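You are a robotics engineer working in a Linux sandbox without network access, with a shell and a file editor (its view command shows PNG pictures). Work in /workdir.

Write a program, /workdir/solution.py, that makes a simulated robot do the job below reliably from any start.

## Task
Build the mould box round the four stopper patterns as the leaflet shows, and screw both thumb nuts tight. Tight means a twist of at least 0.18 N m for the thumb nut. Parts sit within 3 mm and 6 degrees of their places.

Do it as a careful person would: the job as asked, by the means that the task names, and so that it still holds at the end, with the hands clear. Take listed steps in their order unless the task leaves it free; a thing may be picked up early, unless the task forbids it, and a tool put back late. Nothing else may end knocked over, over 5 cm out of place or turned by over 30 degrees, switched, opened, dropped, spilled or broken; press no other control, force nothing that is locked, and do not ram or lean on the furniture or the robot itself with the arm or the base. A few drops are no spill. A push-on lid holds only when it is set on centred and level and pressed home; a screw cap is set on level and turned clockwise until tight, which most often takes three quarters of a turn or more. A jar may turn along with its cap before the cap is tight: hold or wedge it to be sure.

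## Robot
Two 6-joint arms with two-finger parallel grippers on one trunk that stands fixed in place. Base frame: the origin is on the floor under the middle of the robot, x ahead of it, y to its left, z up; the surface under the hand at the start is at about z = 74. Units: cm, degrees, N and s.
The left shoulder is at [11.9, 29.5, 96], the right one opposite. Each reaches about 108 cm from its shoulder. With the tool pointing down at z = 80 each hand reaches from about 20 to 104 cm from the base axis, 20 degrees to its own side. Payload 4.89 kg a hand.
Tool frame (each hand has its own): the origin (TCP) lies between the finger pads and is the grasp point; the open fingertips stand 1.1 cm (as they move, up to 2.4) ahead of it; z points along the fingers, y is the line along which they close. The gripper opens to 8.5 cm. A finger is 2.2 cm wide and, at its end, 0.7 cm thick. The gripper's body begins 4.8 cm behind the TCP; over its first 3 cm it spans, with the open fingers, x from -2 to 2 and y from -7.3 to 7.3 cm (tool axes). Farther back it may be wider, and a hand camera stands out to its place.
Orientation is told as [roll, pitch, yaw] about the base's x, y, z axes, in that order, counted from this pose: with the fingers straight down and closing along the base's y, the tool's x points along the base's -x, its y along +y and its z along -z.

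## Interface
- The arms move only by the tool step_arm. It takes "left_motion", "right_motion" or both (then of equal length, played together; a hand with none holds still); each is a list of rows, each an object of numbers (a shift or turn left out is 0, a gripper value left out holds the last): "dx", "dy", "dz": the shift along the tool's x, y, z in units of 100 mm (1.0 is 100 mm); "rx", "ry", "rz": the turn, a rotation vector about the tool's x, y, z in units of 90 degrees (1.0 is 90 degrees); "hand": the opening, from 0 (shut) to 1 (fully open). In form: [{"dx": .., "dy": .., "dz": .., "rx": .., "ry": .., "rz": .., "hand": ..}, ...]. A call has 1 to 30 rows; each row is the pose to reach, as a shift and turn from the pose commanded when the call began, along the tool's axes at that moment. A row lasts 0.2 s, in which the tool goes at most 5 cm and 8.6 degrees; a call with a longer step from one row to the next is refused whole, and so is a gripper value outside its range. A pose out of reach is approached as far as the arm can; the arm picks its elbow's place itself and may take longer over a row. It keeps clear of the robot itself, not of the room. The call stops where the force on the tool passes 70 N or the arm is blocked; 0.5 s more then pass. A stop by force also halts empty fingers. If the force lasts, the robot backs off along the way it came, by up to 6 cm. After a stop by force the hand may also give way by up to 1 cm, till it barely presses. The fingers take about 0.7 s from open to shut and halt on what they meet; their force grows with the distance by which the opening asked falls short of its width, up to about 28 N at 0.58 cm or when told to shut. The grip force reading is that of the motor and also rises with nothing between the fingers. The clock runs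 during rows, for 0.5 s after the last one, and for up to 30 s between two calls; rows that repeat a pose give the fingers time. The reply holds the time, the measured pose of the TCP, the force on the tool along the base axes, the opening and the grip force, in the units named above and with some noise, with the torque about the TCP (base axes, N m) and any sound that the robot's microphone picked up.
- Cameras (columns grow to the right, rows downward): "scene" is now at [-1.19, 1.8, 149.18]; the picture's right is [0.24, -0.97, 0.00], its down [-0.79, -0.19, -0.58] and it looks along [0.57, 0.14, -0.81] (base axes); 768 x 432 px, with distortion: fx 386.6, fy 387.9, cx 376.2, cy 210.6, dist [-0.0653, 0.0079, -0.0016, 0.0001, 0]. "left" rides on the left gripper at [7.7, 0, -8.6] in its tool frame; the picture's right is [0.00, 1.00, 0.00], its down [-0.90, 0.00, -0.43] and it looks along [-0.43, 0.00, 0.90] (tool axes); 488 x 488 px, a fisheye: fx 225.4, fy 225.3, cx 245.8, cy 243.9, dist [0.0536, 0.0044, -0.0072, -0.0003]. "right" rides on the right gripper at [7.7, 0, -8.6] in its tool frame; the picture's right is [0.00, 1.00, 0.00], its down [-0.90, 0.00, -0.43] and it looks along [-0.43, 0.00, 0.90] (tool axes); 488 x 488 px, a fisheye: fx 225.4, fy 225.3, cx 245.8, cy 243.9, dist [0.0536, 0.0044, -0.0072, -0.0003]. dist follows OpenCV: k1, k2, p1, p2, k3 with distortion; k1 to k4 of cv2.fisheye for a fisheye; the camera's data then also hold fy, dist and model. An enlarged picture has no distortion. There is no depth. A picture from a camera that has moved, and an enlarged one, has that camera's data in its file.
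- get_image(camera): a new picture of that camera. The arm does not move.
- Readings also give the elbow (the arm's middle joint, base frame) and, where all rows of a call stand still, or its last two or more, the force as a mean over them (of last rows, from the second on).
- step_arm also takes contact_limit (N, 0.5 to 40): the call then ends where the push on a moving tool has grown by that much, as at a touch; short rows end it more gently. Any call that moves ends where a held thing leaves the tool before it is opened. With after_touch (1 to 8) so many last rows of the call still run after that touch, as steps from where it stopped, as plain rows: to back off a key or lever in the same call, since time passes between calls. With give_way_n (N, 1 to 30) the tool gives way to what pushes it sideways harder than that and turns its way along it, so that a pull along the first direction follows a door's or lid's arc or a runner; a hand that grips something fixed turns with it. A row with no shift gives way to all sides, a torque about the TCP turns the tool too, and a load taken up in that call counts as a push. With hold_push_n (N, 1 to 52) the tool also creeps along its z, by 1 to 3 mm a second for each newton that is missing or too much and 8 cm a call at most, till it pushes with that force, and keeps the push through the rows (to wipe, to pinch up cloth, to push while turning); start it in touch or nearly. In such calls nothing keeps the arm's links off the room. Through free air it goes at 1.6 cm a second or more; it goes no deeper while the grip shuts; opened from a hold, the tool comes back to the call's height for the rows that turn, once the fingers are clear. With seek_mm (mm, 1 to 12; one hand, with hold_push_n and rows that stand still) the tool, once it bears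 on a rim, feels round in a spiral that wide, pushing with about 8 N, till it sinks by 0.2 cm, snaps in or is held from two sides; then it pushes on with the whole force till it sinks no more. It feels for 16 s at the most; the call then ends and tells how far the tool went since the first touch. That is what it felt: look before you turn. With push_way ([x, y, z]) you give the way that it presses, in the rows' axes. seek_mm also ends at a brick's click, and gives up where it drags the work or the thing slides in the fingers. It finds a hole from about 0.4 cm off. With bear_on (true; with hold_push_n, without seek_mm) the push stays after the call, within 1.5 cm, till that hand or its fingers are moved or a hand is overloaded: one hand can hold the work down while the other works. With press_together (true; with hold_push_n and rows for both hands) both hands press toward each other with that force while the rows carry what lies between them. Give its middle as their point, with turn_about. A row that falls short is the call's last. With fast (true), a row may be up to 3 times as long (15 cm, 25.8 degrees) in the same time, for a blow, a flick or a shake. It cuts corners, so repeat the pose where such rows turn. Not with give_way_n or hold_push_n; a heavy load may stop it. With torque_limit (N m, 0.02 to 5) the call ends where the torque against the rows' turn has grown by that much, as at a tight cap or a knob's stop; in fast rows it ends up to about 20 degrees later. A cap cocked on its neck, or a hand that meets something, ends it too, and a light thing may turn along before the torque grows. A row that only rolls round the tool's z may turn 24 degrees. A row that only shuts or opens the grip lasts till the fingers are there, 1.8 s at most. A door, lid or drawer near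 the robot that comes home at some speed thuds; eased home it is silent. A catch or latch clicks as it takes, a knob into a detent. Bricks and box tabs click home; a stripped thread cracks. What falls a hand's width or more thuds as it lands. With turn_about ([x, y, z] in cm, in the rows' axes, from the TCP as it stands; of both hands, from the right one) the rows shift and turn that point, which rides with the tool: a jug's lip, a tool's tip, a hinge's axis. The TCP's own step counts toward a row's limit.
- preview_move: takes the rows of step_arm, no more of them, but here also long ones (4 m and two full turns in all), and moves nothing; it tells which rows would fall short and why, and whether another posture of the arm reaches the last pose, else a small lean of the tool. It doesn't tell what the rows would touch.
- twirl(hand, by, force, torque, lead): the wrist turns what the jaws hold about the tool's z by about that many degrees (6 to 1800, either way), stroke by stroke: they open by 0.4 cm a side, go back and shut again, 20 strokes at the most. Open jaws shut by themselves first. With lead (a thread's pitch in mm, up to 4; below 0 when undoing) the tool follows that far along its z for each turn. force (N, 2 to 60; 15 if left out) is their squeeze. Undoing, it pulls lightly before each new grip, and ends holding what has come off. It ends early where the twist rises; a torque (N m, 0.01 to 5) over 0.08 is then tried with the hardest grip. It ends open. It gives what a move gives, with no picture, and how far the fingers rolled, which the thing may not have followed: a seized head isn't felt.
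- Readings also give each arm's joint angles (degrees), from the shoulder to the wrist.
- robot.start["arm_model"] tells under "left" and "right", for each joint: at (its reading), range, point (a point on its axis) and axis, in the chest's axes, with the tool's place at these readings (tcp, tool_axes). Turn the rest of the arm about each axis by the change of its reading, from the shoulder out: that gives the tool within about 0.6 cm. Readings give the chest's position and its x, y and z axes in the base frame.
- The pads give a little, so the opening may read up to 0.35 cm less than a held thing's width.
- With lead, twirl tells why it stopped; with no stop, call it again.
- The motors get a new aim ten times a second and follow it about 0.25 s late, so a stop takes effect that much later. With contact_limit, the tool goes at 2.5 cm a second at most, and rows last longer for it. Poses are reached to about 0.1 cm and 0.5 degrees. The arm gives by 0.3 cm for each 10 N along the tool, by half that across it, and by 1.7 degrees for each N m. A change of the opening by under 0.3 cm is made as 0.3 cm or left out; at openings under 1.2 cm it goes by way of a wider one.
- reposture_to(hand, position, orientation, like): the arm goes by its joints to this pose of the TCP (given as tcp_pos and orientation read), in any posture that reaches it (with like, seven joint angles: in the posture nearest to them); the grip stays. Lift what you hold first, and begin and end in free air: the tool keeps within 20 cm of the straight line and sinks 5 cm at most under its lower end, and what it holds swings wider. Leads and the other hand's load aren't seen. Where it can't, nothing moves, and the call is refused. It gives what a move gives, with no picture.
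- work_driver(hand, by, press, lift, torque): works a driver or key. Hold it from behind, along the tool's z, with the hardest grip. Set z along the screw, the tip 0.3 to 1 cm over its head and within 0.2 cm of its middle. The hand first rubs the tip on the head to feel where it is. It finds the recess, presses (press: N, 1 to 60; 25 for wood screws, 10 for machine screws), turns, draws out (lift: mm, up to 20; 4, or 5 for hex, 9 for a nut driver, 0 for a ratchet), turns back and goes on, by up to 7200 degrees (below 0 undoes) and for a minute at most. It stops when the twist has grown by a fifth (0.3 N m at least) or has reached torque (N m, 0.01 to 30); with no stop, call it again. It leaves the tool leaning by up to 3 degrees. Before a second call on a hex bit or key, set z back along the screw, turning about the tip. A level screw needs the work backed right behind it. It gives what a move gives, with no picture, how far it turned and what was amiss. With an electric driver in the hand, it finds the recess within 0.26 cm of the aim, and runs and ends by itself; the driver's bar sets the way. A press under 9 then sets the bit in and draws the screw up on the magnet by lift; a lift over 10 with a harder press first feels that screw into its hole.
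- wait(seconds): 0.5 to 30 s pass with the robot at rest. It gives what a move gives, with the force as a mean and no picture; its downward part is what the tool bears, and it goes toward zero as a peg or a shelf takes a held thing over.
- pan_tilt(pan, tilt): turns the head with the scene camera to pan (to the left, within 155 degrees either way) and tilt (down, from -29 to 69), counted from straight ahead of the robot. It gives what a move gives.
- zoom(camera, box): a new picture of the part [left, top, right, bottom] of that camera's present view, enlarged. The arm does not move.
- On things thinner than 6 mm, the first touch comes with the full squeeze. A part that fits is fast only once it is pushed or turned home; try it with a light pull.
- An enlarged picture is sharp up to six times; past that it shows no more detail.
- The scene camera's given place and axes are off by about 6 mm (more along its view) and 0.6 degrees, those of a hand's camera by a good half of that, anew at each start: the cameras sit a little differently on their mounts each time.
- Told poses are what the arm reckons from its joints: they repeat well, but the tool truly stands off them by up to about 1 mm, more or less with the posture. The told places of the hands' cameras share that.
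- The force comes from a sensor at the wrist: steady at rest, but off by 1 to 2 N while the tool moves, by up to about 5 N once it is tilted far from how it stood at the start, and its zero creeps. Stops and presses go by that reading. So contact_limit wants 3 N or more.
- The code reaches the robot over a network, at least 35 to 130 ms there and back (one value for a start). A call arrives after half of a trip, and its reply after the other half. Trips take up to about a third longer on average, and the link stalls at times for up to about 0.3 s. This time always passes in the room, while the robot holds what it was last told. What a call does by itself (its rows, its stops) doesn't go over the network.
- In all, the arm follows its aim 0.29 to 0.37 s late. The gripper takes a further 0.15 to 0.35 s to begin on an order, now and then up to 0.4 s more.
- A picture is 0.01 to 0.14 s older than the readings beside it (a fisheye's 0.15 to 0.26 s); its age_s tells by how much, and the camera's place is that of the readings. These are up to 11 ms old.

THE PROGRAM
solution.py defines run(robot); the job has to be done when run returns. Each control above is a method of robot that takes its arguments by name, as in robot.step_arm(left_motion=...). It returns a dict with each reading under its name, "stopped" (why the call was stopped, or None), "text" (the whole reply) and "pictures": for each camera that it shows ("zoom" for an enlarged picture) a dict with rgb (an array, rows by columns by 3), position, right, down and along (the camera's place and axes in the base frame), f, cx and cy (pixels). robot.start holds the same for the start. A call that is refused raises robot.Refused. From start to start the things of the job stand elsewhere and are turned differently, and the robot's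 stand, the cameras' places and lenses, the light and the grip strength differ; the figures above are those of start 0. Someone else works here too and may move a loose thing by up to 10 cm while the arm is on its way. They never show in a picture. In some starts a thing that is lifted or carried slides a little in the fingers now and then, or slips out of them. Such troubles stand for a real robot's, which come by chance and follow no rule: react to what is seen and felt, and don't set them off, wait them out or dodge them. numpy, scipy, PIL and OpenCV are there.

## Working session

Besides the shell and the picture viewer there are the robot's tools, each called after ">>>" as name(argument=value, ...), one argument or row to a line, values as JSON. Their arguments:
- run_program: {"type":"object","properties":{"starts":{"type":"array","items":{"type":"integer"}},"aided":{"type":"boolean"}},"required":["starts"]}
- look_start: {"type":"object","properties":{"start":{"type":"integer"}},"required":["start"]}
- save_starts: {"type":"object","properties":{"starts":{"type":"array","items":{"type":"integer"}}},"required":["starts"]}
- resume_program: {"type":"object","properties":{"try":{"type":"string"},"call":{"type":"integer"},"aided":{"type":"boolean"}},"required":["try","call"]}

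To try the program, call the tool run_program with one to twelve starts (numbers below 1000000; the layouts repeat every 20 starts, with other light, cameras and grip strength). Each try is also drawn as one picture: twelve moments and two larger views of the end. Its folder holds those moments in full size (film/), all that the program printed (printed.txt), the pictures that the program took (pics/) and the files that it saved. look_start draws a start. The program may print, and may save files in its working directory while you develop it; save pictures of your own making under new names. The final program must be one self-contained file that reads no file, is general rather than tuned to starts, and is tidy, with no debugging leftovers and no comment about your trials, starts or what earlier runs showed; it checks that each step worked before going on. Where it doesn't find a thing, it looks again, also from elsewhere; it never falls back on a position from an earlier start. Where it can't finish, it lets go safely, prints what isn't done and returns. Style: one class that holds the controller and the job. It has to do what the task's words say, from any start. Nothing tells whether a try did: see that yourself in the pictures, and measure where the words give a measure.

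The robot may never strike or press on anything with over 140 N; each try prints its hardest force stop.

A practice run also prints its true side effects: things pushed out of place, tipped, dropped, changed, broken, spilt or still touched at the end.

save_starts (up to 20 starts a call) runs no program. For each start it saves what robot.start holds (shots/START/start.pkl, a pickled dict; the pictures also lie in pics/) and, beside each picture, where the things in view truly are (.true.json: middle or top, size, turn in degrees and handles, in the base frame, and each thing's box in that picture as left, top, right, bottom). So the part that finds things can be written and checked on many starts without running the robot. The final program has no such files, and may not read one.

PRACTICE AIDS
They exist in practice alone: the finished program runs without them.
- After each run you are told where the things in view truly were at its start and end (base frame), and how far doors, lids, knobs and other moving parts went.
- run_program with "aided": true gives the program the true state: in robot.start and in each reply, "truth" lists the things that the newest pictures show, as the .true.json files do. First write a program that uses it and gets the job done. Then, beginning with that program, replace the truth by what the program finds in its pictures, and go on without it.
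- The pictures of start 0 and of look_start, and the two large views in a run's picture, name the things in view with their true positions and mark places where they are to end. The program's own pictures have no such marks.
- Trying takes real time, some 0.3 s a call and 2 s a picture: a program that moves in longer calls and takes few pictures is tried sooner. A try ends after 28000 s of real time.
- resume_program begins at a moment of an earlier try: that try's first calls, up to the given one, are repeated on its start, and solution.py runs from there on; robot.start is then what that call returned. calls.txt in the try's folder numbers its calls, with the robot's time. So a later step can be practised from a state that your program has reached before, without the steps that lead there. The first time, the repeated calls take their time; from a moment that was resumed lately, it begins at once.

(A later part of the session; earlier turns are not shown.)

```bash
cd /workdir && sed -n 470,900p src/a_core.py
```

```text
            continue
        ahead = turn(slant * closing) @ (closing[2] * closing - UP) / np.sqrt(1 - closing[2] ** 2)
        axes = np.c_[np.cross(closing, ahead), closing, ahead]
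        if not lays(kind, inverse(pose(point, axes)) @ frame):
            continue
        lopsided = np.linalg.norm(point - middle_of(kind, frame)) / 4
        for aside, (bite, risk) in product((0, -0.7, 0.7), ((1.0, 0), (0.5, 1), (0.15, 4), (0, 9))):
            tool = pose(point, axes) @ pose((aside, 0, bite - tip_reach(width)))
            if carry(tool, fingertips(width))[:, 2].min() > TABLE - 0.02:
                cost = abs(slant) / 15 + 6 * closing[2] ** 2 + lopsided + 2 * abs(aside) + risk
                found += [(grasp_of(width, cost + tight, opening=width + gape, shift=shift, rough=True),
                           inverse(frame) @ tool)
                          for gape, shift, tight in ((1.2, 0, 0), (0.55, 0, 2), (0.75, 0.22, 3), (0.75, -0.22, 3))]
    return sorted(found, key=lambda option: option[0].cost)


def pressing_poses(kind, frame):
    """The tool's two poses with the fingertips on the upper face of a wall, where it will not tip it."""
    normal = frame[:3, 1] * np.sign(frame[2, 1])
    slope = np.hypot(*normal[:2])
    down = turn((0, 0, yaw_of(frame) + 90))[:, 0] if slope < 0.06 else normal * (1, 1, 0) / slope
    out = (slope > 0.06) * (0.3 * ((carry(frame, kind.corners) - middle_of(kind, frame)) @ down).max() + 1.1)
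    tips = middle_of(kind, frame) + out * down + UP * (0.205 - max(out - 1.1, 0) * slope) / normal[2]
    return [hand_pose(tips + tip_reach(2) * UP, np.degrees(np.arctan2(down[1], down[0])) + yaw) for yaw in (0, 180)]


def squared(kind, frame):
    """The pose that a part takes between the pads: turned about its waist till its y is level, if it nearly is."""
    if abs(frame[2, 1]) > 0.14:
        return frame
    waist = carry(frame, (0, 0, kind.waist))
    swing = turn(np.degrees(frame[2, 1]) * np.cross(UP, frame[:3, 1]))
    return pose(waist, swing) @ pose(-waist) @ frame


def is_aloft(kind, frame):
    """Whether a part rests on the plate or on something else as high."""
    return heights(kind, frame).min() > TABLE + 1.5


def gripping_pose(kind, frame, grasp, pinch):
    """The part's pose as it is gripped and the tool's, with the fingertips kept off what the part lies on."""
    if grasp.rough:
        return frame, frame @ pinch @ pose((0, grasp.shift, 0))
    frame = (levelled if grasp.edgewise else squared)(kind, frame @ grasp.spin)
    ground = heights(kind, frame).min() if is_aloft(kind, frame) else TABLE
    sunk = ground + (0.05 if grasp.edgewise else 0.15) - carry(frame @ pinch, fingertips(grasp.width))[:, 2].min()
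    return frame, raised(frame @ pinch, max(sunk, 0))


def off_table(tool, opening):
    """The tool's pose, raised as far as it takes to keep its fingertips out of the table and its body well off it."""
    tips, body = (carry(tool, points)[:, 2].min() for points in (fingertips(opening), np.vstack(HAND_BODY)))
    return raised(tool, max(TABLE - tips, TABLE + 1.25 - body, 0))


def drawn_back(tool, distance):
    """The tool drawn off a part, as near to straight up as its fingers allow."""
    way = UP - tool[2, 1] * tool[:3, 1]
    return pose(distance * way / way[2]) @ tool


def meeting(kind, giver, taker, grip):
    """Where two slanting hands meet to pass on a flat part that the giver holds by its edges.

    Gives the giver's pose, and the taker's in the frame of the held part."""
    options = []
    for flip, roll, yaw in product((0, 180), (-45, 45), range(0, 360, 15)):
        side_up = turned(kind, (flip, 0, 0))
        pinch = side_up @ pose((min(edge_pinch(kind)[0, 3] - 4.6, 0), 0, 0)) @ pinch_pose(kind, 0)
        frame = upright(58, 0, TABLE + 28, yaw) @ pose(axes=turn((roll, 0, 0))) @ side_up
        tools = {giver: frame @ inverse(grip), taker: frame @ pinch}
        if all(tool[2, 2] < -0.5 and tool[1, 2] * SIDES[side] < -0.45 and reachable(side, tool)
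               for side, tool in tools.items()):
            options.append((sum(strain(side, tool) for side, tool in tools.items()), tools[giver], pinch))
    if not options:
        raise RuntimeError(f"the hands cannot pass the {kind.name} on")
    return min(options, key=lambda option: option[0])[1:]


def slide_spread(kind):
    """How far a part may have slid in the fingers. A dome is too small to tell its depth and tilt by."""
    return np.array((0.05, 0.1, 0.3, 1.5, 1.5, 0) if kind is DOME else (0.3, 0.2, 0.3, 5, 5, 0.5))


def threading(kind, depth):
    """The poses, in its seat's frame, by which a wall enters its two slots one end after the other."""
    half, poses = kind.half[0], []
    for inward, first, second in ((0.15, 0.45, 1.5), (0.15, -0.6, 0.45), (-0.04, -0.6, 0.45),
                                  (-0.1, -0.6, -0.3), (0, -0.9, -0.9)):
        slope = np.degrees(np.arcsin((second - first) / (2 * half)))
        poses.append(pose((inward - half, 0, depth + first), turn((0, -slope, 0))) @ pose((half, 0, 0)))
    return poses


# ---------------------------------------------------------------------- pictures


def ramp(value, start, end):
    return np.clip((value - start) / (end - start), 0, 1)


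def table_tone(rgb):
    """The table's log colour in a picture, or None where little of the table shows."""
    log = np.log(cv2.blur(rgb, (5, 5))[::4, ::4] + 6.0).reshape(-1, 3)
    red, blue = log[:, 0] - log[:, 1], log[:, 2] - log[:, 1]
    brown = (red > 0.06) & (red < 0.45) & (blue < -0.06) & (blue > -0.4) & (log[:, 1] > 3.7)
    brown &= np.abs(red + blue) < 0.14
    if brown.mean() < 0.25:
        return None
    return np.array([np.median(channel[brown]) for channel in (red, blue, log[:, 1])])


def roughness(image):
    return np.sqrt(np.maximum(cv2.blur(image * image, (5, 5)) - cv2.blur(image, (5, 5)) ** 2, 0))


def dip(view, image):
    """How far each pixel lies below what is round it, for spots as small as the parts."""
    size = int(np.clip(4.5 * view.focal / max(view.told[2, 3] - TABLE - 8, 8), 15, 400))
    return cv2.morphologyEx(image, cv2.MORPH_BLACKHAT, np.ones((size, size), np.uint8))


def colour_score(view, colour):
    """How well each pixel has the colour, from 0 to 1, judged against the table's tone."""
    if colour not in view.scores:
        red, blue, light = view.tones
        warmth, edge = red - blue, red - 0.32 + 0.17 * blue
        view.scores[colour] = {
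            "red": lambda: ramp(red, 0.4, 0.65) * ramp(blue, -0.55, -0.35) * ramp(blue, 0.3, 0.15),
            "green": lambda: ramp(red, -0.05, -0.3) * ramp(blue, -0.05, -0.2),
            "blue": lambda: ramp(blue, 0.2, 0.36) * ramp(red, 0.1, -0.05),
            "orange": lambda: ramp(edge, -0.08, 0.02) * ramp(blue, -0.25, -0.45),
            "yellow": lambda: ramp(edge, 0.04, -0.04) * ramp(red, -0.25, -0.1) * np.maximum(
                ramp(blue, -0.45, -0.7), ramp(blue, -0.2, -0.3) * ramp(light, 0.65, 0.8)),
            "black": lambda: (ramp(np.hypot(red, blue), 0.5, 0.35)
                              * np.maximum(ramp(light, -0.45, -0.8), ramp(warmth, 0.2, 0.1) * ramp(light, 0.25, 0.05))
                              * ramp(dip(view, cv2.blur(light + 1.5 * warmth, (3, 3))), 0.3, 0.6)),
            "white": lambda: (ramp(np.hypot(red, blue), 0.24, 0.14) * ramp(light, -0.5, -0.25)),
            "table": lambda: (ramp(warmth, 0.08, 0.14) * ramp(warmth, 0.62, 0.54)
                              * ramp(np.abs(red + blue), 0.12, 0.08)
                              * ramp(light, -0.9, -0.7) * ramp(light, 0.5, 0.4) * ramp(roughness(light), 0.13, 0.08)),
        }[colour]().astype(np.float32)
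    return view.scores[colour]


def project(view, points):
    local = carry(view.sight, points)
    return view.focal * local[..., :2] / np.maximum(local[..., 2:], 1.0) + view.centre


def point_at(view, pixel, z):
    """Where a pixel's ray meets the level z."""
    camera = inverse(view.sight)
    ray = camera[:3, :3] @ np.r_[(np.asarray(pixel) - view.centre) / view.focal, 1.0]
    return camera[:3, 3] + ray * (z - camera[2, 3]) / min(ray[2], -1e-3)


def paint(mask, outlines):
    for outline in outlines:
        hull = cv2.convexHull(np.clip(outline, -2e4, 2e4).astype(np.float32))
        cv2.fillConvexPoly(mask, np.round(hull[:, 0] * 16).astype(np.int32), 1, shift=4)
    return mask


def cover(view, solids):
    """The pixels that the solids (base frame) cover, with a small rim."""
    outlines = [project(view, solid) for solid in solids if carry(view.sight, solid)[:, 2].min() > 1]
    rim = 2 * int(1.5 + view.focal / 300) + 1
    return cv2.dilate(paint(np.zeros(view.free.shape, np.uint8), outlines), np.ones((rim, rim)))


def hide(view, solids):
    """The view with the solids masked out as well."""
    return SimpleNamespace(**{**vars(view), "free": view.free * (1 - cover(view, solids))})


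def hide_nearer(view, solids, point):
    """The view with those of the solids masked out that may stand in front of a point."""
    eye = inverse(view.sight)[:3, 3]
    return hide(view, [solid for solid in solids if solid[:, 2].max() > point[2] - 0.3
                       and np.linalg.norm(solid - eye, axis=1).min() < np.linalg.norm(point - eye)])


def pick_pixels(image, pixels):
    pixels = np.asarray(pixels, np.float32)
    return cv2.remap(image, pixels[..., 0], pixels[..., 1], cv2.INTER_LINEAR)


def match(view, kind, frame, slack):
    """Slides the part's silhouette over its colour, by up to slack cm.

    Gives how well it fills the silhouette and no more (1 at best) and the shifted pose,
    or None where too little of the place shows."""
    middle = middle_of(kind, frame)
    depth = carry(view.sight, middle)[2]
    if depth < 4:
        return None
    shrink = min(1.0, min(16, 30 / slack) * depth / view.focal)
    per_cm = shrink * view.focal / depth
    outlines = [project(view, carry(frame, solid)) * shrink for solid in kind.solids]
    rim, room = int(0.45 * per_cm + 1.5), int(slack * per_cm + 1)
    low = np.floor(np.vstack(outlines).min(0)) - rim - 1
    size = (np.ceil(np.vstack(outlines).max(0)) + rim + 2 - low).astype(int)
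    if size.max() > 1500 or (low + size < 0).any() or (low > shrink * np.array(view.free.shape[::-1])).any():
        return None
    inside = paint(np.zeros(size[::-1], np.uint8), [outline - low for outline in outlines])
    around = cv2.dilate(inside, cv2.getStructuringElement(cv2.MORPH_ELLIPSE, (2 * rim + 1,) * 2)) - inside
    warp = np.array([[shrink, 0, room - low[0]], [0, shrink, room - low[1]]])
    score, free = (cv2.warpAffine(image, warp, tuple(int(n) for n in size + 2 * room))
                   for image in (colour_score(view, kind.colour), view.free))
    means, shown = [], []
    for region in (inside.astype(np.float32), around.astype(np.float32)):
        seen = cv2.matchTemplate(free, region, cv2.TM_CCORR)
        means.append(cv2.matchTemplate(score * free, region, cv2.TM_CCORR) / np.maximum(seen, 1))
        shown.append(seen / region.sum())
    if shown[0][room, room] < 0.55 or shown[1][room, room] < 0.25:
        return None
    quality = np.where((shown[0] > 0.5) & (shown[1] > 0.2), means[0] - 1.8 * means[1], -1)
    row, column = np.unravel_index(quality.argmax(), quality.shape)
    pixel = project(view, middle) + np.array([column - room, row - room]) / shrink
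    return float(quality.max()), pose(point_at(view, pixel, middle[2]) - middle) @ frame


def along_loop(loop, flat, spacing):
    """Evenly spread points of a closed line and the normals of its picture there."""
    ahead = np.roll(flat, -1, 0) - flat
    length = np.linalg.norm(ahead, axis=1) + 1e-9
    marks = np.arange(spacing / 2, min(length.sum(), 6000), spacing)
    starts = np.cumsum(length) - length
    leg = np.searchsorted(starts, marks, side="right") - 1
    share = ((marks - starts[leg]) / length[leg])[:, None]
    normal = ahead[leg][:, ::-1] * (1, -1) / length[leg, None]
    return loop[leg] * (1 - share) + np.roll(loop, -1, 0)[leg] * share, normal


def outside(outline, pixels):
    """How far the pixels lie outside the convex hull of an outline, below 0 if within."""
    corners = cv2.convexHull(outline.astype(np.float32))[:, 0]
    outward = (np.roll(corners, -1, 0) - corners)[:, ::-1] * (1, -1)
    outward /= np.linalg.norm(outward, axis=1, keepdims=True) + 1e-9
    return (pixels @ outward.T - (corners * outward).sum(1)).max(1)


def trace(view, kind, frame, spacing=4.0):
    """The points of a part where the view shows an edge, their normals in the picture,
    and whether each lies on the silhouette (its normal then points outward)."""
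    def flat(points):
        return project(view, carry(frame, points))

    found, outlines = [], [flat(solid) for solid in kind.solids]
    for solid, outline in zip(kind.solids, outlines):
        hull = cv2.convexHull(outline.astype(np.float32), returnPoints=False)[:, 0]
        points, normals = along_loop(solid[hull], outline[hull], spacing)
        keep = np.ones(len(points), bool)
        for other in outlines:
            keep &= other is outline or outside(other, flat(points) + 1.5 * normals) > 1.0
        found.append((points[keep], normals[keep], np.ones(keep.sum(), bool)))
    eye = inverse(view.sight @ frame)[2, 3]
    for mark in kind.marks:
        if eye > kind.height if mark[0, 2] > 0 else eye < 0:
            points, normals = along_loop(mark, flat(mark), spacing)
            found.append((points, normals, np.zeros(len(points), bool)))
    for far, near in (bore if eye > 0 else bore[::-1] for bore in kind.bores):
        points, normals = along_loop(far, flat(far), spacing)
        keep = outside(flat(near), flat(points)) < -1.0
        found.append((points[keep], normals[keep], np.zeros(keep.sum(), bool)))
    points, normals, outer = (np.concatenate(column) for column in zip(*found))
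    shown = pick_pixels(view.free, project(view, carry(frame, points))[None])[0] > 0.99
    return points[shown], normals[shown], outer[shown]


def find_edges(view, kind, frame, radius):
    """Looks for each traced point's edge within radius pixels along its normal.

    Gives the points, the normals, the edges' pixels and a weight (0 where there is none)."""
    points, normals, outer = trace(view, kind, frame)
    if len(points) < 4:
        return np.zeros((0, 3)), np.zeros((0, 2)), np.zeros((0, 2)), np.zeros(0)
    pixels = project(view, carry(frame, points))
    steps = np.arange(-radius - 3, radius + 3.1, 0.5)
    lines = pixels[:, None] + steps[:, None] * normals[:, None]
    tangents = normals[:, None, ::-1] * (1, -1)
    root = np.sqrt(sum(pick_pixels(view.rgb, lines + side * tangents) + 6.0 for side in (-1, 0, 1)) / 3 / view.light)
    colours = 2 * root - root.mean(2, keepdims=True)
    slope = np.linalg.norm(ndimage.gaussian_filter1d(colours, 1.5, axis=1, order=1), axis=2) * 2
    own = pick_pixels(colour_score(view, kind.colour), lines)
    drop = np.roll(own, 5, 1) - np.roll(own, -5, 1)
    merit = np.sqrt(slope) * np.where(outer[:, None], np.clip(0.35 + drop, 0.1, 1), 1)
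    merit *= np.exp(-0.5 * (steps / (0.5 + radius)) ** 2) * (np.abs(steps) <= radius)
    merit *= (slope >= np.roll(slope, 1, 1)) & (slope >= np.roll(slope, -1, 1))
    merit *= pick_pixels(view.free, lines) > 0.99
    rows, best = np.arange(len(points)), np.clip(merit.argmax(1), 1, len(steps) - 2)
    before, peak, after = (slope[rows, best + i] for i in (-1, 0, 1))
    offset = steps[best] + 0.25 * np.clip((before - after) / (before - 2 * peak + after - 1e-9), -1, 1)
    return points, normals, pixels + offset[:, None] * normals, ramp(peak, 0.012, 0.04) * (merit.max(1) > 0)


def fit(views, kind, frame, spread, search=0.25, base_axes=False):
    """Pulls a part's pose onto the edges in the views.

    spread holds how far each of its six freedoms (about its middle, in its own or the base's axes)
    may be off, search how far the edges may be. Gives the pose and the share of edges that agree,
    which is lowered where those disagree that tell how far along its x the part lies."""
    stiffness = 1 / np.maximum(np.asarray(spread, float), 1e-4) ** 2
    centre = pose((0, 0, kind.height / 2), frame[:3, :3].T if base_axes else np.eye(3))
    total, current, support = np.zeros(6), frame, 0.0
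    for share in (1.0, 0.6, 0.35, 0.2, 0.0, 0.0) if views else ():
        sightings = []
        for view in views:
            depth = max(carry(view.sight, current[:3, 3])[2], 4.0)
            radius = max(2.5, share * search * view.focal / depth)
            sightings.append((view, radius, *find_edges(view, kind, current, radius)))
        for _ in range(3):
            curvature, pull, agreed, telling = np.diag(stiffness), -stiffness * total, [], []
            for view, radius, points, normals, edges, weight in sightings:
                local = carry(view.sight @ current, points)
                miss = ((edges - project(view, carry(current, points))) * normals).sum(1)
                towards = np.c_[normals, -(normals * local[:, :2]).sum(1) / local[:, 2]]
                towards = towards * view.focal / local[:, 2:] @ (view.sight @ current @ centre)[:3, :3]
                slope = np.c_[towards, np.radians(np.cross(carry(inverse(centre), points), towards))]
                agreed.append((np.abs(miss) < 1.0 + view.focal / 1500) * (weight if kind.flat else weight > 0))
                telling.append((towards @ centre[0, :3]) ** 2)
                weight = weight / (1 + (3 * miss / radius) ** 2) / 4
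                curvature = curvature + slope.T @ (slope * weight[:, None])
                pull = pull + slope.T @ (weight * miss)
            total = total + np.linalg.solve(curvature, pull)
            current = rigid(frame @ centre @ nudge(total) @ inverse(centre))
        agreed, telling = np.concatenate(agreed), np.concatenate(telling)
        support = np.count_nonzero(agreed) / max(len(agreed), 25)
        support = min(support, (support + telling @ agreed / (telling.sum() + 1e-9)) / 2)
    return current, float(support)


def fit_along(views, kind, frame, spread, reach, **options):
    """Like fit, but a long part is also tried up to reach cm farther along either way, coarsely and then finely."""
    def merit(option):
        return option[1] - 0.06 * min(abs((inverse(frame) @ option[0])[0, 3]), 1)

    best = fit(views, kind, frame, spread, **options)
    for stride, count in ((0.5, int(reach / 0.5)), (0.15, 2)) if kind.flat and reach else ():
        start = (inverse(frame) @ best[0])[0, 3]
        for index, way in product(range(1, count + 1), (-1, 1)):
            if best[1] < 0.85:
                trial = fit(views, kind, frame @ pose((start + way * index * stride, 0, 0)), spread, **options)
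                best = max(best, trial, key=merit)
    return best


def remeasure(view, kind, frame):
    """The pose of a resting part from one view of where it was, or None if it is not there.

    A part that is hidden keeps its pose."""
    tilt = tilt_of(frame)
    if tilt < 10:
        spread = (0.5, 0.5, 0.6 * (kind is FUNNEL), 3 * (kind in WALLS), 0, 8 * bool(kind.fold))
    else:
        spread = (0.5, 0.5, 0, 0, 0, 8 * (tilt < 170 or bool(kind.fold)))
    seen, support = fit_along([view], kind, frame, spread, 1.0, search=0.35, base_axes=tilt >= 10)
    if support < 0.75:
        trial = fit([view], kind, confirm([view], kind, frame, slack=1.0)[1], spread, 0.35, base_axes=tilt >= 10)
        seen, support = max((seen, support), trial, key=lambda option: option[1])
    hit = match(view, kind, seen, 0.1)
    dev.fit(None, "part", view, kind, frame, seen, hit[0] if hit else 0, support)  # DEV
    if support > (0.55 if kind.flat else 0.4 if hit and hit[0] > 0.3 else 0.6):
        return seen
    return None if kind.flat or match(view, kind, frame, 0.1) else frame


def fit_plate(views, frame):
    """The plate's pose and the share of its edges that agree, from a pose that may be 2 cm off."""
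    best = (frame, 0.0)
    for x, y in product((0, -1.2, 1.2), repeat=2):
        if best[1] < 0.9:
            trial, _ = fit(views, PLATE, frame @ pose((x, y, 0)), (1, 1, 0.3, 0, 0, 2), search=1.0)
            best = max(best, fit(views, PLATE, trial, (0.5, 0.5, 0.3, 0, 0, 1), 0.4), key=lambda option: option[1])
    return best


def calibrate(groups, frame):
    """Finds from views of the base plate how the camera truly sits on its mount.

    Within a group of views only the wrist has rolled, so they share the arm's own small error.
    Gives the camera's correction, the plate's pose and the share of edges that agree."""
    sightings = []
    for group, views in enumerate(groups):
        for view in views:
            seen, support = fit_plate([view], frame)
            sightings += [(group, view, *find_edges(view, PLATE, seen, 2.5))] * (support > 0.75)
    if len(sightings) < 7:
        raise LookupError("the base plate could not be measured")

    def misses(guess):
        found = []
        for group, view, points, normals, edges, weight in sightings:
            plate = pose(guess[9:].reshape(-1, 3)[group]) @ frame @ upright(*guess[6:8], 0, guess[8])
            trial = SimpleNamespace(sight=inverse(view.told @ nudge(guess[:6])), focal=view.focal, centre=view.centre)
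            found.append(((edges - project(trial, carry(plate, points))) * normals).sum(1)[weight > 0.3])
        return np.concatenate(found)

    guess = np.zeros(9 + 3 * len(groups))
    for scale in (5.0, 0.4):
        guess = least_squares(lambda step: np.r_[scale * np.arcsinh(misses(step) / scale), 2 * step[:6],
                                                 15 * step[9:]], guess).x
    agreed = np.abs(misses(guess)) < 1.0
    return guess[:6], frame @ upright(*guess[6:8], 0, guess[8]), agreed.sum() / max(len(agreed), 100)


def ring_colours(views, frame):
    """How well each ring of the plate (rows) shows each pattern's colour (columns)."""
    shares = np.zeros((len(RING_X), len(PATTERNS)))
    for row, x in enumerate(RING_X):
        spots = [(view, project(view, carry(frame, circle(1.0, DECK, x)))[None]) for view in views]
        shown = sum(pick_pixels(view.free, spot).sum() for view, spot in spots)
        for column, colour in enumerate(PATTERNS):
            shares[row, column] = sum(pick_pixels(colour_score(view, colour) * view.free, spot).sum()
                                      for view, spot in spots) / max(shown, 20)
    return shares


def read_rings(views, frame):
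    """The colours of the plate's rings, along its x."""
    colours = [list(PATTERNS)[column] for column in ring_colours(views, frame).argmax(1)]
    if len(set(colours)) < len(PATTERNS):
        raise LookupError("the rings of the base plate could not be told apart")
    return colours


# ---------------------------------------------------------------------- maps of the table

CELL = 0.3
```

```bash
cd /workdir && sed -n 900,1280p src/a_core.py; cat dev/rv.py dev/ed.py
```

```text
CELL = 0.3
MAP_X, MAP_Y = np.arange(18, 122, CELL), np.arange(-66, 80, CELL)
MAP_ORIGIN = np.array([MAP_X[0], MAP_Y[0]])
LEVELS = np.array([0.6, 1.3, 1.95, 2.3, 2.9, 3.3, 3.7, 4.7, 5.4, 6.1, 6.4, 7.1, 7.9, 8.6, 9.8, 11, 13, 15, 17, 20,
                   23, 26, 29, 60])


def from_above(view, image, z):
    """A picture laid out on the map's cells as if all that it shows were at the level z."""
    lens = np.array([[view.focal, 0, view.centre[0]], [0, view.focal, view.centre[1]], [0, 0, 1]])
    cells = np.array([[0, CELL, MAP_X[0]], [CELL, 0, MAP_Y[0]], [0, 0, z], [0, 0, 1]])
    warp = lens @ view.sight[:3] @ cells
    ahead = warp[2, 0] * np.arange(len(MAP_Y)) + warp[2, 1] * np.arange(len(MAP_X))[:, None] + warp[2, 2] > 1
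    return ahead * cv2.warpPerspective(image, warp, (len(MAP_Y), len(MAP_X)),
                                       flags=cv2.INTER_LINEAR | cv2.WARP_INVERSE_MAP)


def colour_map(views, colour, levels, least=0.7):
    """For each cell, the share of the views (counted as at least so many) that show the colour there at the levels."""
    total, count = np.zeros((2, len(MAP_X), len(MAP_Y)), np.float32)
    for view in views:
        for z in levels:
            total += from_above(view, colour_score(view, colour) * view.free, z)
            count += from_above(view, view.free, z)
    return total / np.maximum(count, least * len(levels))


def footprint(solids, margin=0.0):
    """The map's cells under the solids (base frame)."""
    mask = paint(np.zeros((len(MAP_X), len(MAP_Y)), np.uint8),
                 [((solid[:, :2] - MAP_ORIGIN) / CELL)[:, ::-1] for solid in solids])
    size = 2 * int(round(margin / CELL)) + 1
    return cv2.dilate(mask, cv2.getStructuringElement(cv2.MORPH_ELLIPSE, (size, size))) > 0


def candidates(views, kind, count, where=None):
    """The upright poses on the table at which the views best show a part's colour and plan."""
    foot = TABLE + kind.foot
    evidence = colour_map(views, kind.colour, foot + kind.height * np.array([0.45, 0.7, 0.95]))
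    half = int(np.hypot(*kind.half) / CELL + 5)
    best, best_yaw = np.full(evidence.shape, -1.0, np.float32), np.zeros(evidence.shape)
    for yaw in np.arange(0, 180, 2.5) if kind.fold == 180 else [0.0]:
        plan = [(solid[:, :2] / CELL + half)[:, ::-1] for solid in placed(kind, upright(0, 0, 0, yaw))]
        inside = paint(np.zeros((2 * half + 1,) * 2, np.uint8), plan)
        around = cv2.dilate(inside, np.ones((9, 9))) - cv2.dilate(inside, np.ones((3, 3)))
        response = cv2.filter2D(evidence, -1, (inside / inside.sum() - around / around.sum()).astype(np.float32))
        best_yaw[response > best] = yaw
        best = np.maximum(best, response)
    if where is not None:
        best[~where] = -1
    found = []
    while len(found) < count and best.max() > 0.1:
        i, j = np.unravel_index(best.argmax(), best.shape)
        found.append(upright(MAP_X[i], MAP_Y[j], foot, best_yaw[i, j]))
        best[footprint(placed(kind, found[-1]), 1.0)] = -1
    return found


def confirm(views, kind, frame, slack=0.5):
    """How well the views together show the part near the pose, and the pose they agree on."""
    best, yaws = (0.0, frame), {45: range(-18, 19, 9), 90: range(-45, 45, 15), 180: (-2, -1, 0, 1, 2)}
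    for yaw in yaws.get(kind.fold, [0]) if tilt_of(frame) < 10 else [0]:
        trial = frame @ upright(0, 0, 0, yaw)
        hits = sorted(filter(None, (match(view, kind, trial, slack) for view in views)), key=lambda hit: -hit[0])
        hits = hits[:int(np.ceil(0.75 * len(hits)))]
        if hits and np.mean([hit[0] for hit in hits]) > best[0]:
            place = np.median([hit[1][:3, 3] for hit in hits], axis=0)
            best = (float(np.mean([hit[0] for hit in hits])), pose(place, trial[:3, :3]))
    return best


def carve(views, known):
    """The height of what stands on the table besides the known solids.

    A place is empty down to the lowest level through which the views see the table. What hides the
    table from a straight line up to its far edge is a leaflet that leans back, and then comes the wall."""
    height = np.full((len(MAP_X), len(MAP_Y)), 8.5, np.float32)
    bare = [np.maximum(colour_score(view, "table"), cover(view, known)) * view.free for view in views]
    for z in (6.0, 4.6, 3.2, 2.2, 1.2, 0.0):
        clear = sum(from_above(view, image, TABLE + z) for view, image in zip(views, bare))
        seen = sum(from_above(view, view.free, TABLE + z) for view in views)
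        height[clear > np.clip(0.35 * seen, 0.5, 2.2)] = z
    height = ndimage.grey_opening(height, 3)
    patches, _ = ndimage.label(ndimage.binary_opening(height == 0, np.ones((7, 7))))
    table = patches == np.bincount(patches[patches > 0]).argmax()
    far, span = (table * MAP_X[:, None]).max(0), int(15 / CELL)
    straight = ndimage.grey_dilation((ndimage.morphological_gradient(far, span) < 2.5) & (far > 60), span)
    behind = MAP_X[:, None] - np.maximum(far, 60)
    height = np.where(behind > 0, np.clip(np.where(straight, 2.0 * behind + 0.6, np.maximum(2.6 * behind, 8.5)), 0, 29),
                      height)
    height[MAP_X > np.percentile(far[far > 0], 85) + CELL] = 60
    return height


def tops_of(height, solids):
    """A map of heights with the solids added."""
    height = height.copy()
    for solid in solids:
        height[footprint([solid]) & (height < solid[:, 2].max() - TABLE)] = solid[:, 2].max() - TABLE
    return height


def relief(height, solids):
    """For each of the LEVELS, how far each cell is from anything that rises over the level below."""
    tops = tops_of(height, solids)
    return np.array([CELL * (cv2.distanceTransform((tops <= level).astype(np.uint8), cv2.DIST_L2, 5) - 0.5)
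                     for level in np.r_[0.1, LEVELS[:-1]]])


def cells_of(points):
    cells = np.round((points[:, :2] - MAP_ORIGIN) / CELL).astype(int)
    return tuple(np.clip(cells, 0, (len(MAP_X) - 1, len(MAP_Y) - 1)).T)


def clearance(ranges, points):
    """How far each point keeps off the things in a relief."""
    rows, columns = cells_of(points)
    return np.maximum(ranges[:, rows, columns], points[:, 2] - TABLE - LEVELS[:, None]).min(0)


def facets(things, point, radius):
    """The planes round the solids near a point, and where each solid's begin. They take in what lies under it.

    The plate and the rack are set a little lower, since the fingertips may come down on them."""
    sets = []
    for kind, frame in things:
        for solid in placed(kind, raised(frame, -0.2 * (kind in (PLATE, RACK)))):
            if np.linalg.norm(solid - point, axis=1).min() < radius or kind.size > 3.5:
                planes = ConvexHull(np.vstack([solid, solid * (1, 1, 0)])).equations
                sets.append(planes[np.unique(np.round(6 * planes[:, :3]), axis=0, return_index=True)[1]])
    return np.vstack(sets), np.cumsum([0] + [len(planes) for planes in sets[:-1]])


def depth_clear(bounds, points):
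    """How far the points keep off the solids within some facets, below 0 if they are inside one."""
    planes, starts = bounds
    return np.maximum.reduceat(planes[:, :3] @ points.T + planes[:, 3:], starts).min()


def drag_ways(kind, frame, bounds, ranges, unknown):
    """The level shifts that take a wall clear of everything, without running it into anything on the way."""
    body = carry(frame, box_points(kind.corners.min(0), kind.corners.max(0), 0.55))
    flat = on_table(kind, levelled(kind, frame))
    rim = carry(flat, box_points(kind.corners.min(0), kind.corners.max(0), 1.0))
    touch = min(depth_clear(bounds, body), 0) - 0.1
    for way in circle(1, 0, count=24) @ turn((0, 0, -yaw_of(frame))):
        for length in range(1, 24):
            if depth_clear(bounds, body + length * way) < touch or (
                    length > 1 and clearance(unknown, body + length * way).min() < 0):
                break
            if clearance(ranges, rim + length * way).min() > 2.3 and length > 2:
                yield length * way
                break


def arm_clearance(ranges, side, tool, points):
    """How far the wrist and the points (tool frame) keep off the things in a relief, and the hand off the table."""
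    joints, spread = posture(side, tool).joints, carry(tool, points)
    return min(clearance(ranges, spread).min(), clearance(ranges, joints).min() - 6,
               spread[points[:, 2] < -3, 2].min() - TABLE, joints[:, 2].min() - 6 - TABLE)


def best_route(ranges, side, start, goal, points):
    """The lowest route on which the points (tool frame) pass over all loose things and keep off the rest."""
    floor = max(TABLE + 11.4 - (points @ tool[2, :3]).min() for tool in (start, goal))
    routes = []
    for lift, back in product((0, 3, 7, 12, 18), (0, 8, 20)):
        path = route(side, start, goal, max(floor, min(start[2, 3], goal[2, 3])) + lift, back)
        rooms = np.array([arm_clearance(ranges, side, tool, points) for tool in path])
        routes.append((5 * (np.maximum(2.5 - rooms, 0) ** 3).sum() + lift / 10 + back / 10, path))
        if rooms.min() > 2.0:
            break
    return min(routes, key=lambda option: option[0])[1]


def make_view(picture, tone, opening, correction):
    """A picture with its camera, its colours against the table's tone and the hand masked out."""
    told = camera_pose(picture)
    log = np.log(cv2.GaussianBlur(picture["rgb"].astype(np.float32), (0, 0), 0.9) + 6)
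    tones = (log[..., 0] - log[..., 1] - float(tone[0]) + 0.19, log[..., 2] - log[..., 1] - float(tone[1]) - 0.18,
             log[..., 1] - float(tone[2]))
    view = SimpleNamespace(told=told, sight=inverse(told @ nudge(correction)), tool=told @ inverse(MOUNT),
                           focal=picture["f"], centre=np.array([picture["cx"], picture["cy"]]) - 0.5,
                           rgb=picture["rgb"], light=np.exp(tone[2]), tones=tones, scores={},
                           free=np.pad(np.ones(np.subtract(log.shape[:2], 4), np.float32), 2))
    return hide(view, [carry(view.tool, solid) for solid in finger_solids(opening) + [PALM]])


def camera_pose(picture):
    left, _, right = np.linalg.svd(np.array([picture[axis] for axis in ("right", "down", "along")]).T)
    return pose(picture["position"], left @ right)


def find_parts(views, wanted, taken):
    """The loose parts that the views show outside the taken solids, the likeliest of each kind first."""
    bare = colour_map(views, "table", [TABLE])
    parts, where = [], ~footprint(taken, 0.5)
    for kind in LOOSE_KINDS:
        found = []
        for frame in candidates(views, kind, wanted[kind.name] + 6, where) if wanted[kind.name] else []:
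            quality, frame = confirm(views, kind, frame)
            solids = placed(kind, frame)
            around = footprint(solids, 3.0) & ~footprint(solids, 1.0)
            quality *= 0.5 + 0.5 * ramp(bare[around].sum() / max(around.sum(), 1), 0.1, 0.45)
            if quality > 0.3:
                found.append(SimpleNamespace(kind=kind, pose=frame, quality=quality))
        found.sort(key=lambda part: -part.quality)
        for part in found[:wanted[kind.name]]:
            where &= ~footprint(placed(kind, part.pose), 0.7)
            parts.append(part)
        for view in views:
            view.scores.pop(kind.colour, None)
    return parts


def find_rack(views, taken):
    """The rack (a list of its kind and pose) and the walls in its slots, of which either outer row may hold the short ones."""
    fits = []
    for frame, yaw in product(candidates(views, RACKED, 2, ~footprint(taken, 5.0)), (0, 180)):
        frame = frame @ upright(0, 0, 0, yaw)
        near = [view for view in views if match(view, RACKED, frame, 0.1)]
        for search in (0.8, 0.3):
            frame, support = fit(near, RACKED, frame, (0.5, 0.5, 0, 0, 0, 3), search)
        fits.append((support, frame))
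    support, frame = max(fits, key=lambda option: option[0], default=(0, None))
    if support < 0.5:
        return [], []
    return [(RACK, frame)], [SimpleNamespace(kind=kind, pose=frame @ pose((x, y, 0))) for kind, x, y in SLOTS]


def search_cells(views, known, height):
    """For each colour of the kit, the cells where a fallen part may lie and nothing else has its colour.

    The table's near edge is left out, since the floor beyond it looks like a wall of the box."""
    views, cells = [hide(view, known) for view in views], {}
    low = (ndimage.minimum_filter(height, 9) < 3) & ((height == 0).cumsum(0) > 5 / CELL)
    for colour in {kind.colour for kind in LOOSE_KINDS + [LONG_WALL]}:
        shown = np.max([colour_map(views, colour, [TABLE + z], least=2) for z in (0.3, 1.5, 3, 4.5)], axis=0)
        foreign = ndimage.binary_dilation((shown > 0.6) & (height > 0), iterations=3)
        cells[colour] = low & ~foreign
        for view in views:
            view.scores.pop(colour)
    return cells


def patches(views, kind, count, where, tops):
    """The points at which the views best agree on a patch of a part's colour and size."""
    levels, reach = np.arange(0.7, 10, 1.4), min(kind.size, 4.0) / CELL
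    evidence = np.array([colour_map(views, kind.colour, [TABLE + z], least=2.5) for z in levels])
    inner, outer = (ndimage.gaussian_filter(evidence, (0, width, width)) for width in (0.6 * reach, 1.8 * reach))
    borne = levels[:, None, None] < ndimage.maximum_filter(tops, int(2 * reach)) + kind.size + 0.7
    stack = (inner - outer) * borne * where
    response = stack.max(0)
    peaks = np.argwhere((response == ndimage.maximum_filter(response, int(2 * reach) + 3)) & (response > 0.02))
    return [np.array([MAP_X[i], MAP_Y[j], TABLE + levels[stack[:, i, j].argmax()]])
            for i, j in sorted(peaks, key=lambda peak: -response[tuple(peak)])[:count]]


def triangulate(views, kind, frame, slack):
    """How well the views show the part turned as in the pose, and the pose shifted to where their rays meet."""
    curvature, qualities = 0.002 * np.eye(3), []
    pull = curvature @ middle_of(kind, frame)
    for view in views:
        hit = match(view, kind, frame, slack)
        if hit and hit[0] > 0:
            eye = inverse(view.sight)[:3, 3]
            ray = middle_of(kind, hit[1]) - eye
            across = hit[0] ** 2 * (np.eye(3) - np.outer(ray, ray) / (ray @ ray))
            curvature, pull = curvature + across, pull + across @ eye
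            qualities.append(hit[0])
    shift = np.linalg.solve(curvature, pull) - middle_of(kind, frame)
    return sum(qualities) / max(len(views), 1), pose(shift) @ frame


def lying_poses(views, kind, point):
    """The poses near a point, each at another tilt, in which a part's silhouette fits the views best."""
    slack, poses = 1.2 + kind.size / 3, []
    for tilt in kind.tilts:
        level = not tilt[1] and tilt[0] in (0, 180)
        period = kind.fold if level else 180 if kind.ends_alike and tilt == (90, 0) else 360
        trials = [triangulate(views, kind, pose(point, turn((0, 0, yaw)) @ turn((*tilt, 0)))
                              @ pose((0, 0, -kind.height / 2)), slack)
                  for yaw in np.arange(0, period or 1, min(50 / kind.size, 15))]
        best = max(range(len(trials)), key=lambda index: trials[index][0])
        poses.append(trials[best])
        if period == 360:
            poses.append(trials[(best + len(trials) // 2) % len(trials)])
    return [frame for quality, frame in sorted(poses, key=lambda option: -option[0])[:6] if quality > 0.05]


def panel_poses(view, kind):
    """The poses in which a wall's face would fill one of the smooth white patches of a view."""
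    steep = np.hypot(*np.gradient(cv2.GaussianBlur(view.tones[2], (0, 0), 0.8)))
    face, poses = rectangle(kind.half[0], kind.height / 2, 0), []
    for limit in (0.008, 0.016, 0.04):
        smooth = ndimage.binary_opening((steep < limit) & (colour_score(view, "white") > 0.2), iterations=2)
        labels, _ = ndimage.label(smooth)
        for label in np.flatnonzero(np.bincount(labels[smooth]) > 500):
            patch = ndimage.binary_dilation(labels == label, iterations=2)
            corners = cv2.approxPolyN(cv2.convexHull(np.argwhere(patch)[:, ::-1].astype(np.float32)), 4)
            if patch.sum() < 0.7 * cv2.contourArea(corners) or corners.size < 8:
                continue
            for first in (0, 1):
                rays = (np.roll(corners.reshape(4, 2), first, 0) - view.centre) / view.focal
                _, turns, places, misses = cv2.solvePnPGeneric(face, rays, np.eye(3), None, flags=cv2.SOLVEPNP_IPPE)
                for vector, place, miss in zip(turns, places, np.ravel(misses)):
                    frame = (inverse(view.sight) @ pose(place.ravel(), turn(np.degrees(vector.ravel())))
                             @ pose((0, kind.height / 2, 0), turn((90, 0, 0))))
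                    poses += [frame] * int(miss * place[2, 0] < 0.5)
    return poses


def nearest_views(views, place):
    """The four nearest of the views that show a place on the table."""
    ring = circle(2, TABLE + 1, *place[:2])
    showing = [view for view in views if pick_pixels(view.free, project(view, ring)[None]).any()]
    return sorted(showing, key=lambda view: np.linalg.norm(inverse(view.sight)[:3, 3] - ring[0]))[:4]


def agreement(view, kind, frame):
    """The share of a part's edges that one view bears out."""
    points, _, edges, weight = find_edges(view, kind, frame, 2.5)
    near = np.linalg.norm(edges - project(view, carry(frame, points)), axis=1) < 1.5
    return (near & (weight > 0)).sum() / max(len(points), 8 * kind.size + 4)


def rate(views, kind, frame, solids, reach, sway=10):
    """Fits a guess at a fallen part to the nearest views, and scores how well edges and colour agree.

    It may be off by reach along its length, and by sway in its tilt. A part is likelier to lie level."""
    middle, spread = middle_of(kind, frame), (0.6, 0.6, 0.6, sway, sway, 10)
    near = [hide_nearer(view, solids, middle) for view in nearest_views(views, middle)]
    for search in (1.4, 0.7)[not kind.flat:]:
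        frame, _ = fit(near, kind, frame, spread, search, base_axes=True)
    if heights(kind, frame).min() < TABLE + 0.3:
        frame, spread = on_table(kind, frame), (0.3, 0.3, 0.03, sway / 2, sway / 2, 5)
    frame, support = fit_along(near, kind, frame, spread, reach, base_axes=True)
    support = min(support, sorted([0, 0] + [agreement(view, kind, frame) for view in near])[-2])
    shown = [hit[0] for hit in (match(view, kind, frame, 0.05) for view in near) if hit]
    support, quality = (support, np.mean(shown)) if shown else (0.65 * support, 0)
    score = (support if kind in WALLS else 0.65 * support + 0.5 * min(quality, 0.7)) + 0.05 * (not sway)
    dev.log("   rest", kind.name, middle_of(kind, frame), "tilt", tilt_of(frame), "yaw", yaw_of(frame), "q", quality, "sup", support, "score", score)  # DEV
    return SimpleNamespace(score=score, pose=frame)


def distinct(kind, finds):
    """The finds, the best first, without those that lie about where a better one does."""
    kept = []
    for find in sorted(finds, key=lambda find: -find.score):
        if all(np.linalg.norm(middle_of(kind, find.pose) - middle_of(kind, other.pose)) > 1.2 for other in kept):
            kept.append(find)
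    return kept


def locate(views, kind, where, height, known, guesses):
    """Where the views may show a fallen part, the likeliest find first.

    It has to lie within the cells given, on the table or on what stands there: the known things
    (each a kind and a pose) and those of the map of heights."""
    def possible(frame, play):
        aloft = heights(kind, frame).min() - TABLE
        return (where[cells_of(middle_of(kind, frame)[None])][0]
                and -play < aloft < tops[footprint(placed(kind, frame), CELL)].max(initial=0) + play)

    solids, tops = solids_of(known), tops_of(height, solids_of(known))
    alike = solids_of([(other, frame) for other, frame in known if other.colour == kind.colour and other is not PLATE])
    views = [hide(view, alike) for view in views]
    trials = candidates(views, kind, 2, where) if kind.flat else []
    for point in patches(views, kind, 2 if kind.flat else 5, where, tops):
        trials += lying_poses(nearest_views(views, point), kind, point)
    for view in views if kind in WALLS else ():
        trials += panel_poses(view, kind)
    trials = guesses + [frame for frame in trials if possible(frame, 3.0)]
    finds = distinct(kind, [rate(views, kind, frame, solids, 0) for frame in trials])
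    angles = (0, kind.fold / 3, -kind.fold / 3) if kind.fold in (45, 90) else [0]
    for find in finds[:3]:
        finds += [rate(views, kind, find.pose @ upright(0, 0, 0, angle), solids, 3) for angle in angles]
        finds.append(rate(views, kind, levelled(kind, find.pose), solids, 3, sway=0))
    alike = [SimpleNamespace(score=9, pose=frame) for other, frame in known if other is kind]
    return distinct(kind, alike + [find for find in finds if possible(find.pose, 0.7)])[len(alike):]
import sys,pickle,time,glob,json; sys.path[:0]=['src','dev']
from a_core import *
import a_core
from mont import mont
np.set_printoptions(precision=2,suppress=True,linewidth=200)
KINDS={k.name:k for k in LOOSE_KINDS+[PLATE]}
import os
RECAL=pickle.load(open('dev/recal.pkl','rb')) if os.path.exists('dev/recal.pkl') else {}
def records(run):
    d=sorted(glob.glob(f'runs/{run}*'),key=len)[0]; R={r['n']:r for r in pickle.load(open(d+'/views.pkl','rb'))}
    for r in R.values(): r['dir']=d
    return R
def view(R,n,last=True):
    r=R[n]; rgb=cv2.imread(r['dir']+'/raw/%03d.jpg'%n)[...,::-1].copy()
    corr=[q for q in R.values() if q['side']==r['side']][-1]['correction'] if last else r['correction']
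    corr=RECAL.get((r['dir'],r['side']),corr)
    v=make_view({**r['pic'],'rgb':rgb},r['tone'],r['opening'],corr); v.n=n; v.side=r['side']; v.fits=r.get('fits',[]); return v
def draw(v,kind,T,im=None,col=(0,255,255)):
    im=(255*(v.rgb/255.)**.75).astype(np.uint8) if im is None else im
    p,n,o=trace(v,kind,T)
    for u in project(v,carry(T,p)):
        if 0<=u[0]<im.shape[1]-1 and 0<=u[1]<im.shape[0]-1: im[int(round(u[1])),int(round(u[0]))]=col
    return im
def classes(v):
    out=np.zeros(v.rgb.shape,np.float32)
    for c,col in dict(table=(90,60,40),white=(255,255,255),black=(255,0,255),red=(255,0,0),green=(0,255,0),blue=(0,0,255),yellow=(255,255,0),orange=(255,128,0)).items():
        s=colour_score(v,c)[...,None]; out=out*(1-s)+s*np.array(col)
    return (out*(0.3+0.7*v.free[...,None])).astype(np.uint8)
class _D:
    verbose=False
    def log(s,*a):
        if s.verbose: print(*[np.round(x,2) if isinstance(x,(float,np.ndarray)) else x for x in a])
a_core.dev=_D()
KINDS.update({k.name:k for k in WALLS})
def survey_of(run):
    R=records(run); V=[view(R,n) for n in range(1,25)]
    d=R[1]['dir']; l=[x for x in open(d+'/log.txt') if x.startswith('survey')][0].split()
    x,y=eval(l[2]); return R,V,upright(x,y,74,float(l[3]))
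def search_of(run,n):
    R=records(run+'/' if False else run); s=R[n]['search']; V=[view(R,m) for m in s['views']]
    for v,f in zip(V,s['free']): v.raw_free=v.free; v.free=np.unpackbits(f)[:v.free.size].reshape(v.free.shape).astype(np.float32)
    low=np.unpackbits(s['low'])[:len(MAP_X)*len(MAP_Y)].reshape(len(MAP_X),-1)>0
    return V,KINDS[s['kind']],low,s
def crop(v,point,r,im=None,size=300):
    im=(255*(v.rgb/255.)**.75).astype(np.uint8) if im is None else im
    c=project(v,np.array(point,float)); h=r*v.focal/max(carry(v.sight,np.array(point,float))[2],4)
    k=size/(2*h); return cv2.warpAffine(im,np.array([[k,0,size/2-k*c[0]],[0,k,size/2-k*c[1]]]),(size,size),flags=cv2.INTER_CUBIC)
def show(ims,cols=4,size=300):
    from PIL import Image
    mont([Image.fromarray(i) for i in ims],'view/a.png',cols=cols,size=size)
class Ed:
    def __init__(s,p): s.p=p; s.s=open(p).read()
    def rep(s,a,b,n=1):
        assert s.s.count(a)==n,(a,s.s.count(a)); s.s=s.s.replace(a,b); return s
    def between(s,a,b,new):
        i=s.s.index(a); j=s.s.index(b,i); s.s=s.s[:i]+new+s.s[j:]; return s
    def save(s): open(s.p,'w').write(s.s)
```

```bash
cd /workdir && ls runs | cut -c1-3 | uniq -c | tail -8; grep -h "fit plate" runs/01[3-6]*/log.txt | awk '{print $NF}' | sort -n | awk '{a[NR]=$1} END{print NR, a[1],a[2],a[3],a[4],a[5],a[10],a[20],a[40],a[80],a[160]}'; grep "fit plate" runs/01[3-6]*/log.txt | awk '$NF<0.66' | cut -c1-150 | head -40; grep "plate again" runs/01[3-6]*/log.txt | cut -c1-200 | head
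```

```text
      4 010
      4 011
      8 012
     12 013
     12 014
      4 015
     12 016
      2 017
1485 0.00 0.00 0.00 0.00 0.08 0.19 0.56 0.70 0.75 0.86
runs/013_start11/log.txt:  fit plate #570 base plate [68.92,10.94,74.07] yaw 82.84 d [0.05,-0.09,0.03] [0.,0.,-0.03] q 0.00 sup 0.65
runs/013_start12/log.txt:  fit plate #415 base plate [47.91,7.89,74.02] yaw 172.19 d [-0.06,-0.13,0.01] [0.,-0.,-0.07] q 0.00 sup 0.62
runs/013_start12/log.txt:  fit plate #417 base plate [47.94,7.88,74.02] yaw 172.21 d [-0.03,0.,0.01] [-0.,0.,0.03] q 0.00 sup 0.62
runs/013_start12/log.txt:  fit plate #430 base plate [47.93,7.86,74.02] yaw 172.25 d [-0.01,-0.06,-0.02] [-0.,-0.,-0.02] q 0.00 sup 0.64
runs/013_start13/log.txt:  fit plate #495 base plate [70.15,4.66,73.98] yaw 92.04 d [-0.14,-0.13,-0.02] [-0.,0.,1.08] q 0.00 sup 0.43
runs/013_start13/log.txt:  fit plate #500 base plate [113.83,-3.3,73.99] yaw 3.04 d [0.18,-0.1,-0.01] [-0.,0.,0.38] q 0.00 sup 0.18
runs/013_start13/log.txt:  fit plate #505 base plate [112.96,-3.18,74.] yaw 1.65 d [-0.11,-0.22,-0.] [-0.,0.,0.06] q 0.00 sup 0.17
runs/013_start13/log.txt:  fit plate #510 base plate [113.02,-3.04,74.] yaw 2.60 d [-0.03,-0.13,-0.] [-0.,0.,-0.05] q 0.00 sup 0.13
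runs/013_start18/log.txt:  fit plate #556 base plate [62.04,0.22,74.04] yaw 80.94 d [-0.07,0.07,0.02] [0.,0.,-0.36] q 0.00 sup 0.62
runs/013_start18/log.txt:  fit plate #558 base plate [62.06,0.22,74.06] yaw 80.95 d [0.,-0.02,0.03] [0.,-0.,0.01] q 0.00 sup 0.59
runs/013_start18/log.txt:  fit plate #561 base plate [62.01,0.22,74.04] yaw 81.14 d [-0.01,0.04,-0.02] [0.,0.,0.19] q 0.00 sup 0.61
runs/013_start18/log.txt:  fit plate #565 base plate [62.01,0.21,74.03] yaw 81.13 d [-0.02,-0.01,0.01] [0.,0.,0.] q 0.00 sup 0.60
runs/013_start6/log.txt:  fit plate #355 base plate [55.01,17.75,74.03] yaw 24.70 d [0.11,0.03,-0.01] [-0.,0.,0.02] q 0.00 sup 0.52
runs/013_start6/log.txt:  fit plate #404 base plate [55.29,17.84,74.] yaw 24.68 d [0.06,-0.01,-0.02] [0.,0.,-0.01] q 0.00 sup 0.56
runs/013_start6/log.txt:  fit plate #420 base plate [55.44,17.88,74.01] yaw 24.68 d [0.16,-0.02,0.01] [-0.,-0.,0.] q 0.00 sup 0.62
runs/013_start6/log.txt:  fit plate #458 base plate [55.48,17.94,74.03] yaw 24.66 d [0.25,0.02,0.01] [0.,0.,-0.03] q 0.00 sup 0.61
runs/013_start6/log.txt:  fit plate #476 base plate [55.19,17.78,74.] yaw 24.67 d [-0.33,0.01,-0.03] [0.,-0.,-0.] q 0.00 sup 0.58
runs/013_start6/log.txt:  fit plate #606 base plate [54.86,17.68,73.79] yaw 24.52 d [-0.03,0.05,-0.23] [-0.,-0.,-0.14] q 0.00 sup 0.50
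runs/013_start6/log.txt:  fit plate #644 base plate [94.55,40.82,74.] yaw 40.40 d [-0.11,-0.09,-0.] [0.,-0.,0.2] q 0.00 sup 0.16
runs/013_start6/log.txt:  fit plate #673 base plate [94.49,40.87,74.] yaw 40.11 d [-0.12,-0.02,-0.] [0.,-0.,-0.09] q 0.00 sup 0.08
runs/013_start7/log.txt:  fit plate #177 base plate [52.13,5.43,74.03] yaw 88.66 d [-0.02,0.,0.03] [-0.,-0.,-0.05] q 0.00 sup 0.51
runs/013_start7/log.txt:  fit plate #182 base plate [52.13,5.44,74.04] yaw 88.68 d [-0.,0.,0.04] [-0.,0.,-0.06] q 0.00 sup 0.51
runs/013_start7/log.txt:  fit plate #187 base plate [52.12,5.43,74.02] yaw 88.68 d [-0.02,-0.01,0.01] [-0.,-0.,-0.05] q 0.00 sup 0.56
runs/013_start7/log.txt:  fit plate #189 base plate [52.15,5.43,74.02] yaw 88.68 d [-0.01,-0.03,0.] [-0.,0.,0.01] q 0.00 sup 0.53
runs/013_start7/log.txt:  fit plate #194 base plate [52.12,5.44,74.03] yaw 88.67 d [-0.02,-0.,0.01] [-0.,-0.,-0.07] q 0.00 sup 0.51
runs/013_start7/log.txt:  fit plate #235 base plate [52.14,5.2,74.] yaw 88.69 d [-0.25,-0.02,-0.02] [-0.,-0.,-0.03] q 0.00 sup 0.42
runs/013_start7/log.txt:  fit plate #242 base plate [52.12,5.26,73.98] yaw 88.70 d [-0.18,-0.,-0.] [-0.,-0.,0.] q 0.00 sup 0.63
runs/014_start9/log.txt:  fit plate #289 base plate [56.06,17.5,74.] yaw 3.50 d [0.,0.,0.02] [-0.,0.,-0.] q 0.00 sup 0.00
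runs/014_start9/log.txt:  fit plate #294 base plate [56.07,17.52,74.] yaw 3.49 d [-0.,-0.,0.02] [0.,-0.,0.] q 0.00 sup 0.00
runs/014_start9/log.txt:  fit plate #299 base plate [56.06,17.52,74.] yaw 3.50 d [-0.,-0.,0.02] [0.,-0.,-0.] q 0.00 sup 0.00
runs/014_start9/log.txt:  fit plate #304 base plate [56.06,17.52,74.] yaw 3.48 d [-0.,-0.,0.02] [0.,-0.,-0.] q 0.00 sup 0.00
runs/016_start50/log.txt:  fit plate #366 base plate [70.37,1.34,74.] yaw 92.62 d [-0.07,0.51,0.04] [-0.,0.,0.05] q 0.00 sup 0.19
runs/013_start13/log.txt:plate again [113.64,-3.2,74.] 2.66 0.58
runs/013_start13/log.txt:plate again [113.06,-2.96,74.] 1.59 0.42
runs/013_start13/log.txt:plate again [113.04,-2.9,74.] 2.66 0.37
runs/013_start13/log.txt:plate again [113.03,-2.97,74.] 1.66 0.39
runs/013_start6/log.txt:plate again [54.91,17.67,74.03] 24.70 0.75
runs/013_start6/log.txt:plate again [94.58,40.96,74.] 40.20 0.44
runs/013_start6/log.txt:plate again [91.12,28.12,74.] 91.94 0.27
runs/013_start6/log.txt:plate again [91.3,27.89,74.] 92.00 0.28
runs/013_start7/log.txt:plate again [52.13,5.44,74.01] 88.73 0.73
runs/013_start7/log.txt:plate again [52.11,5.45,74.01] 88.73 0.73
```

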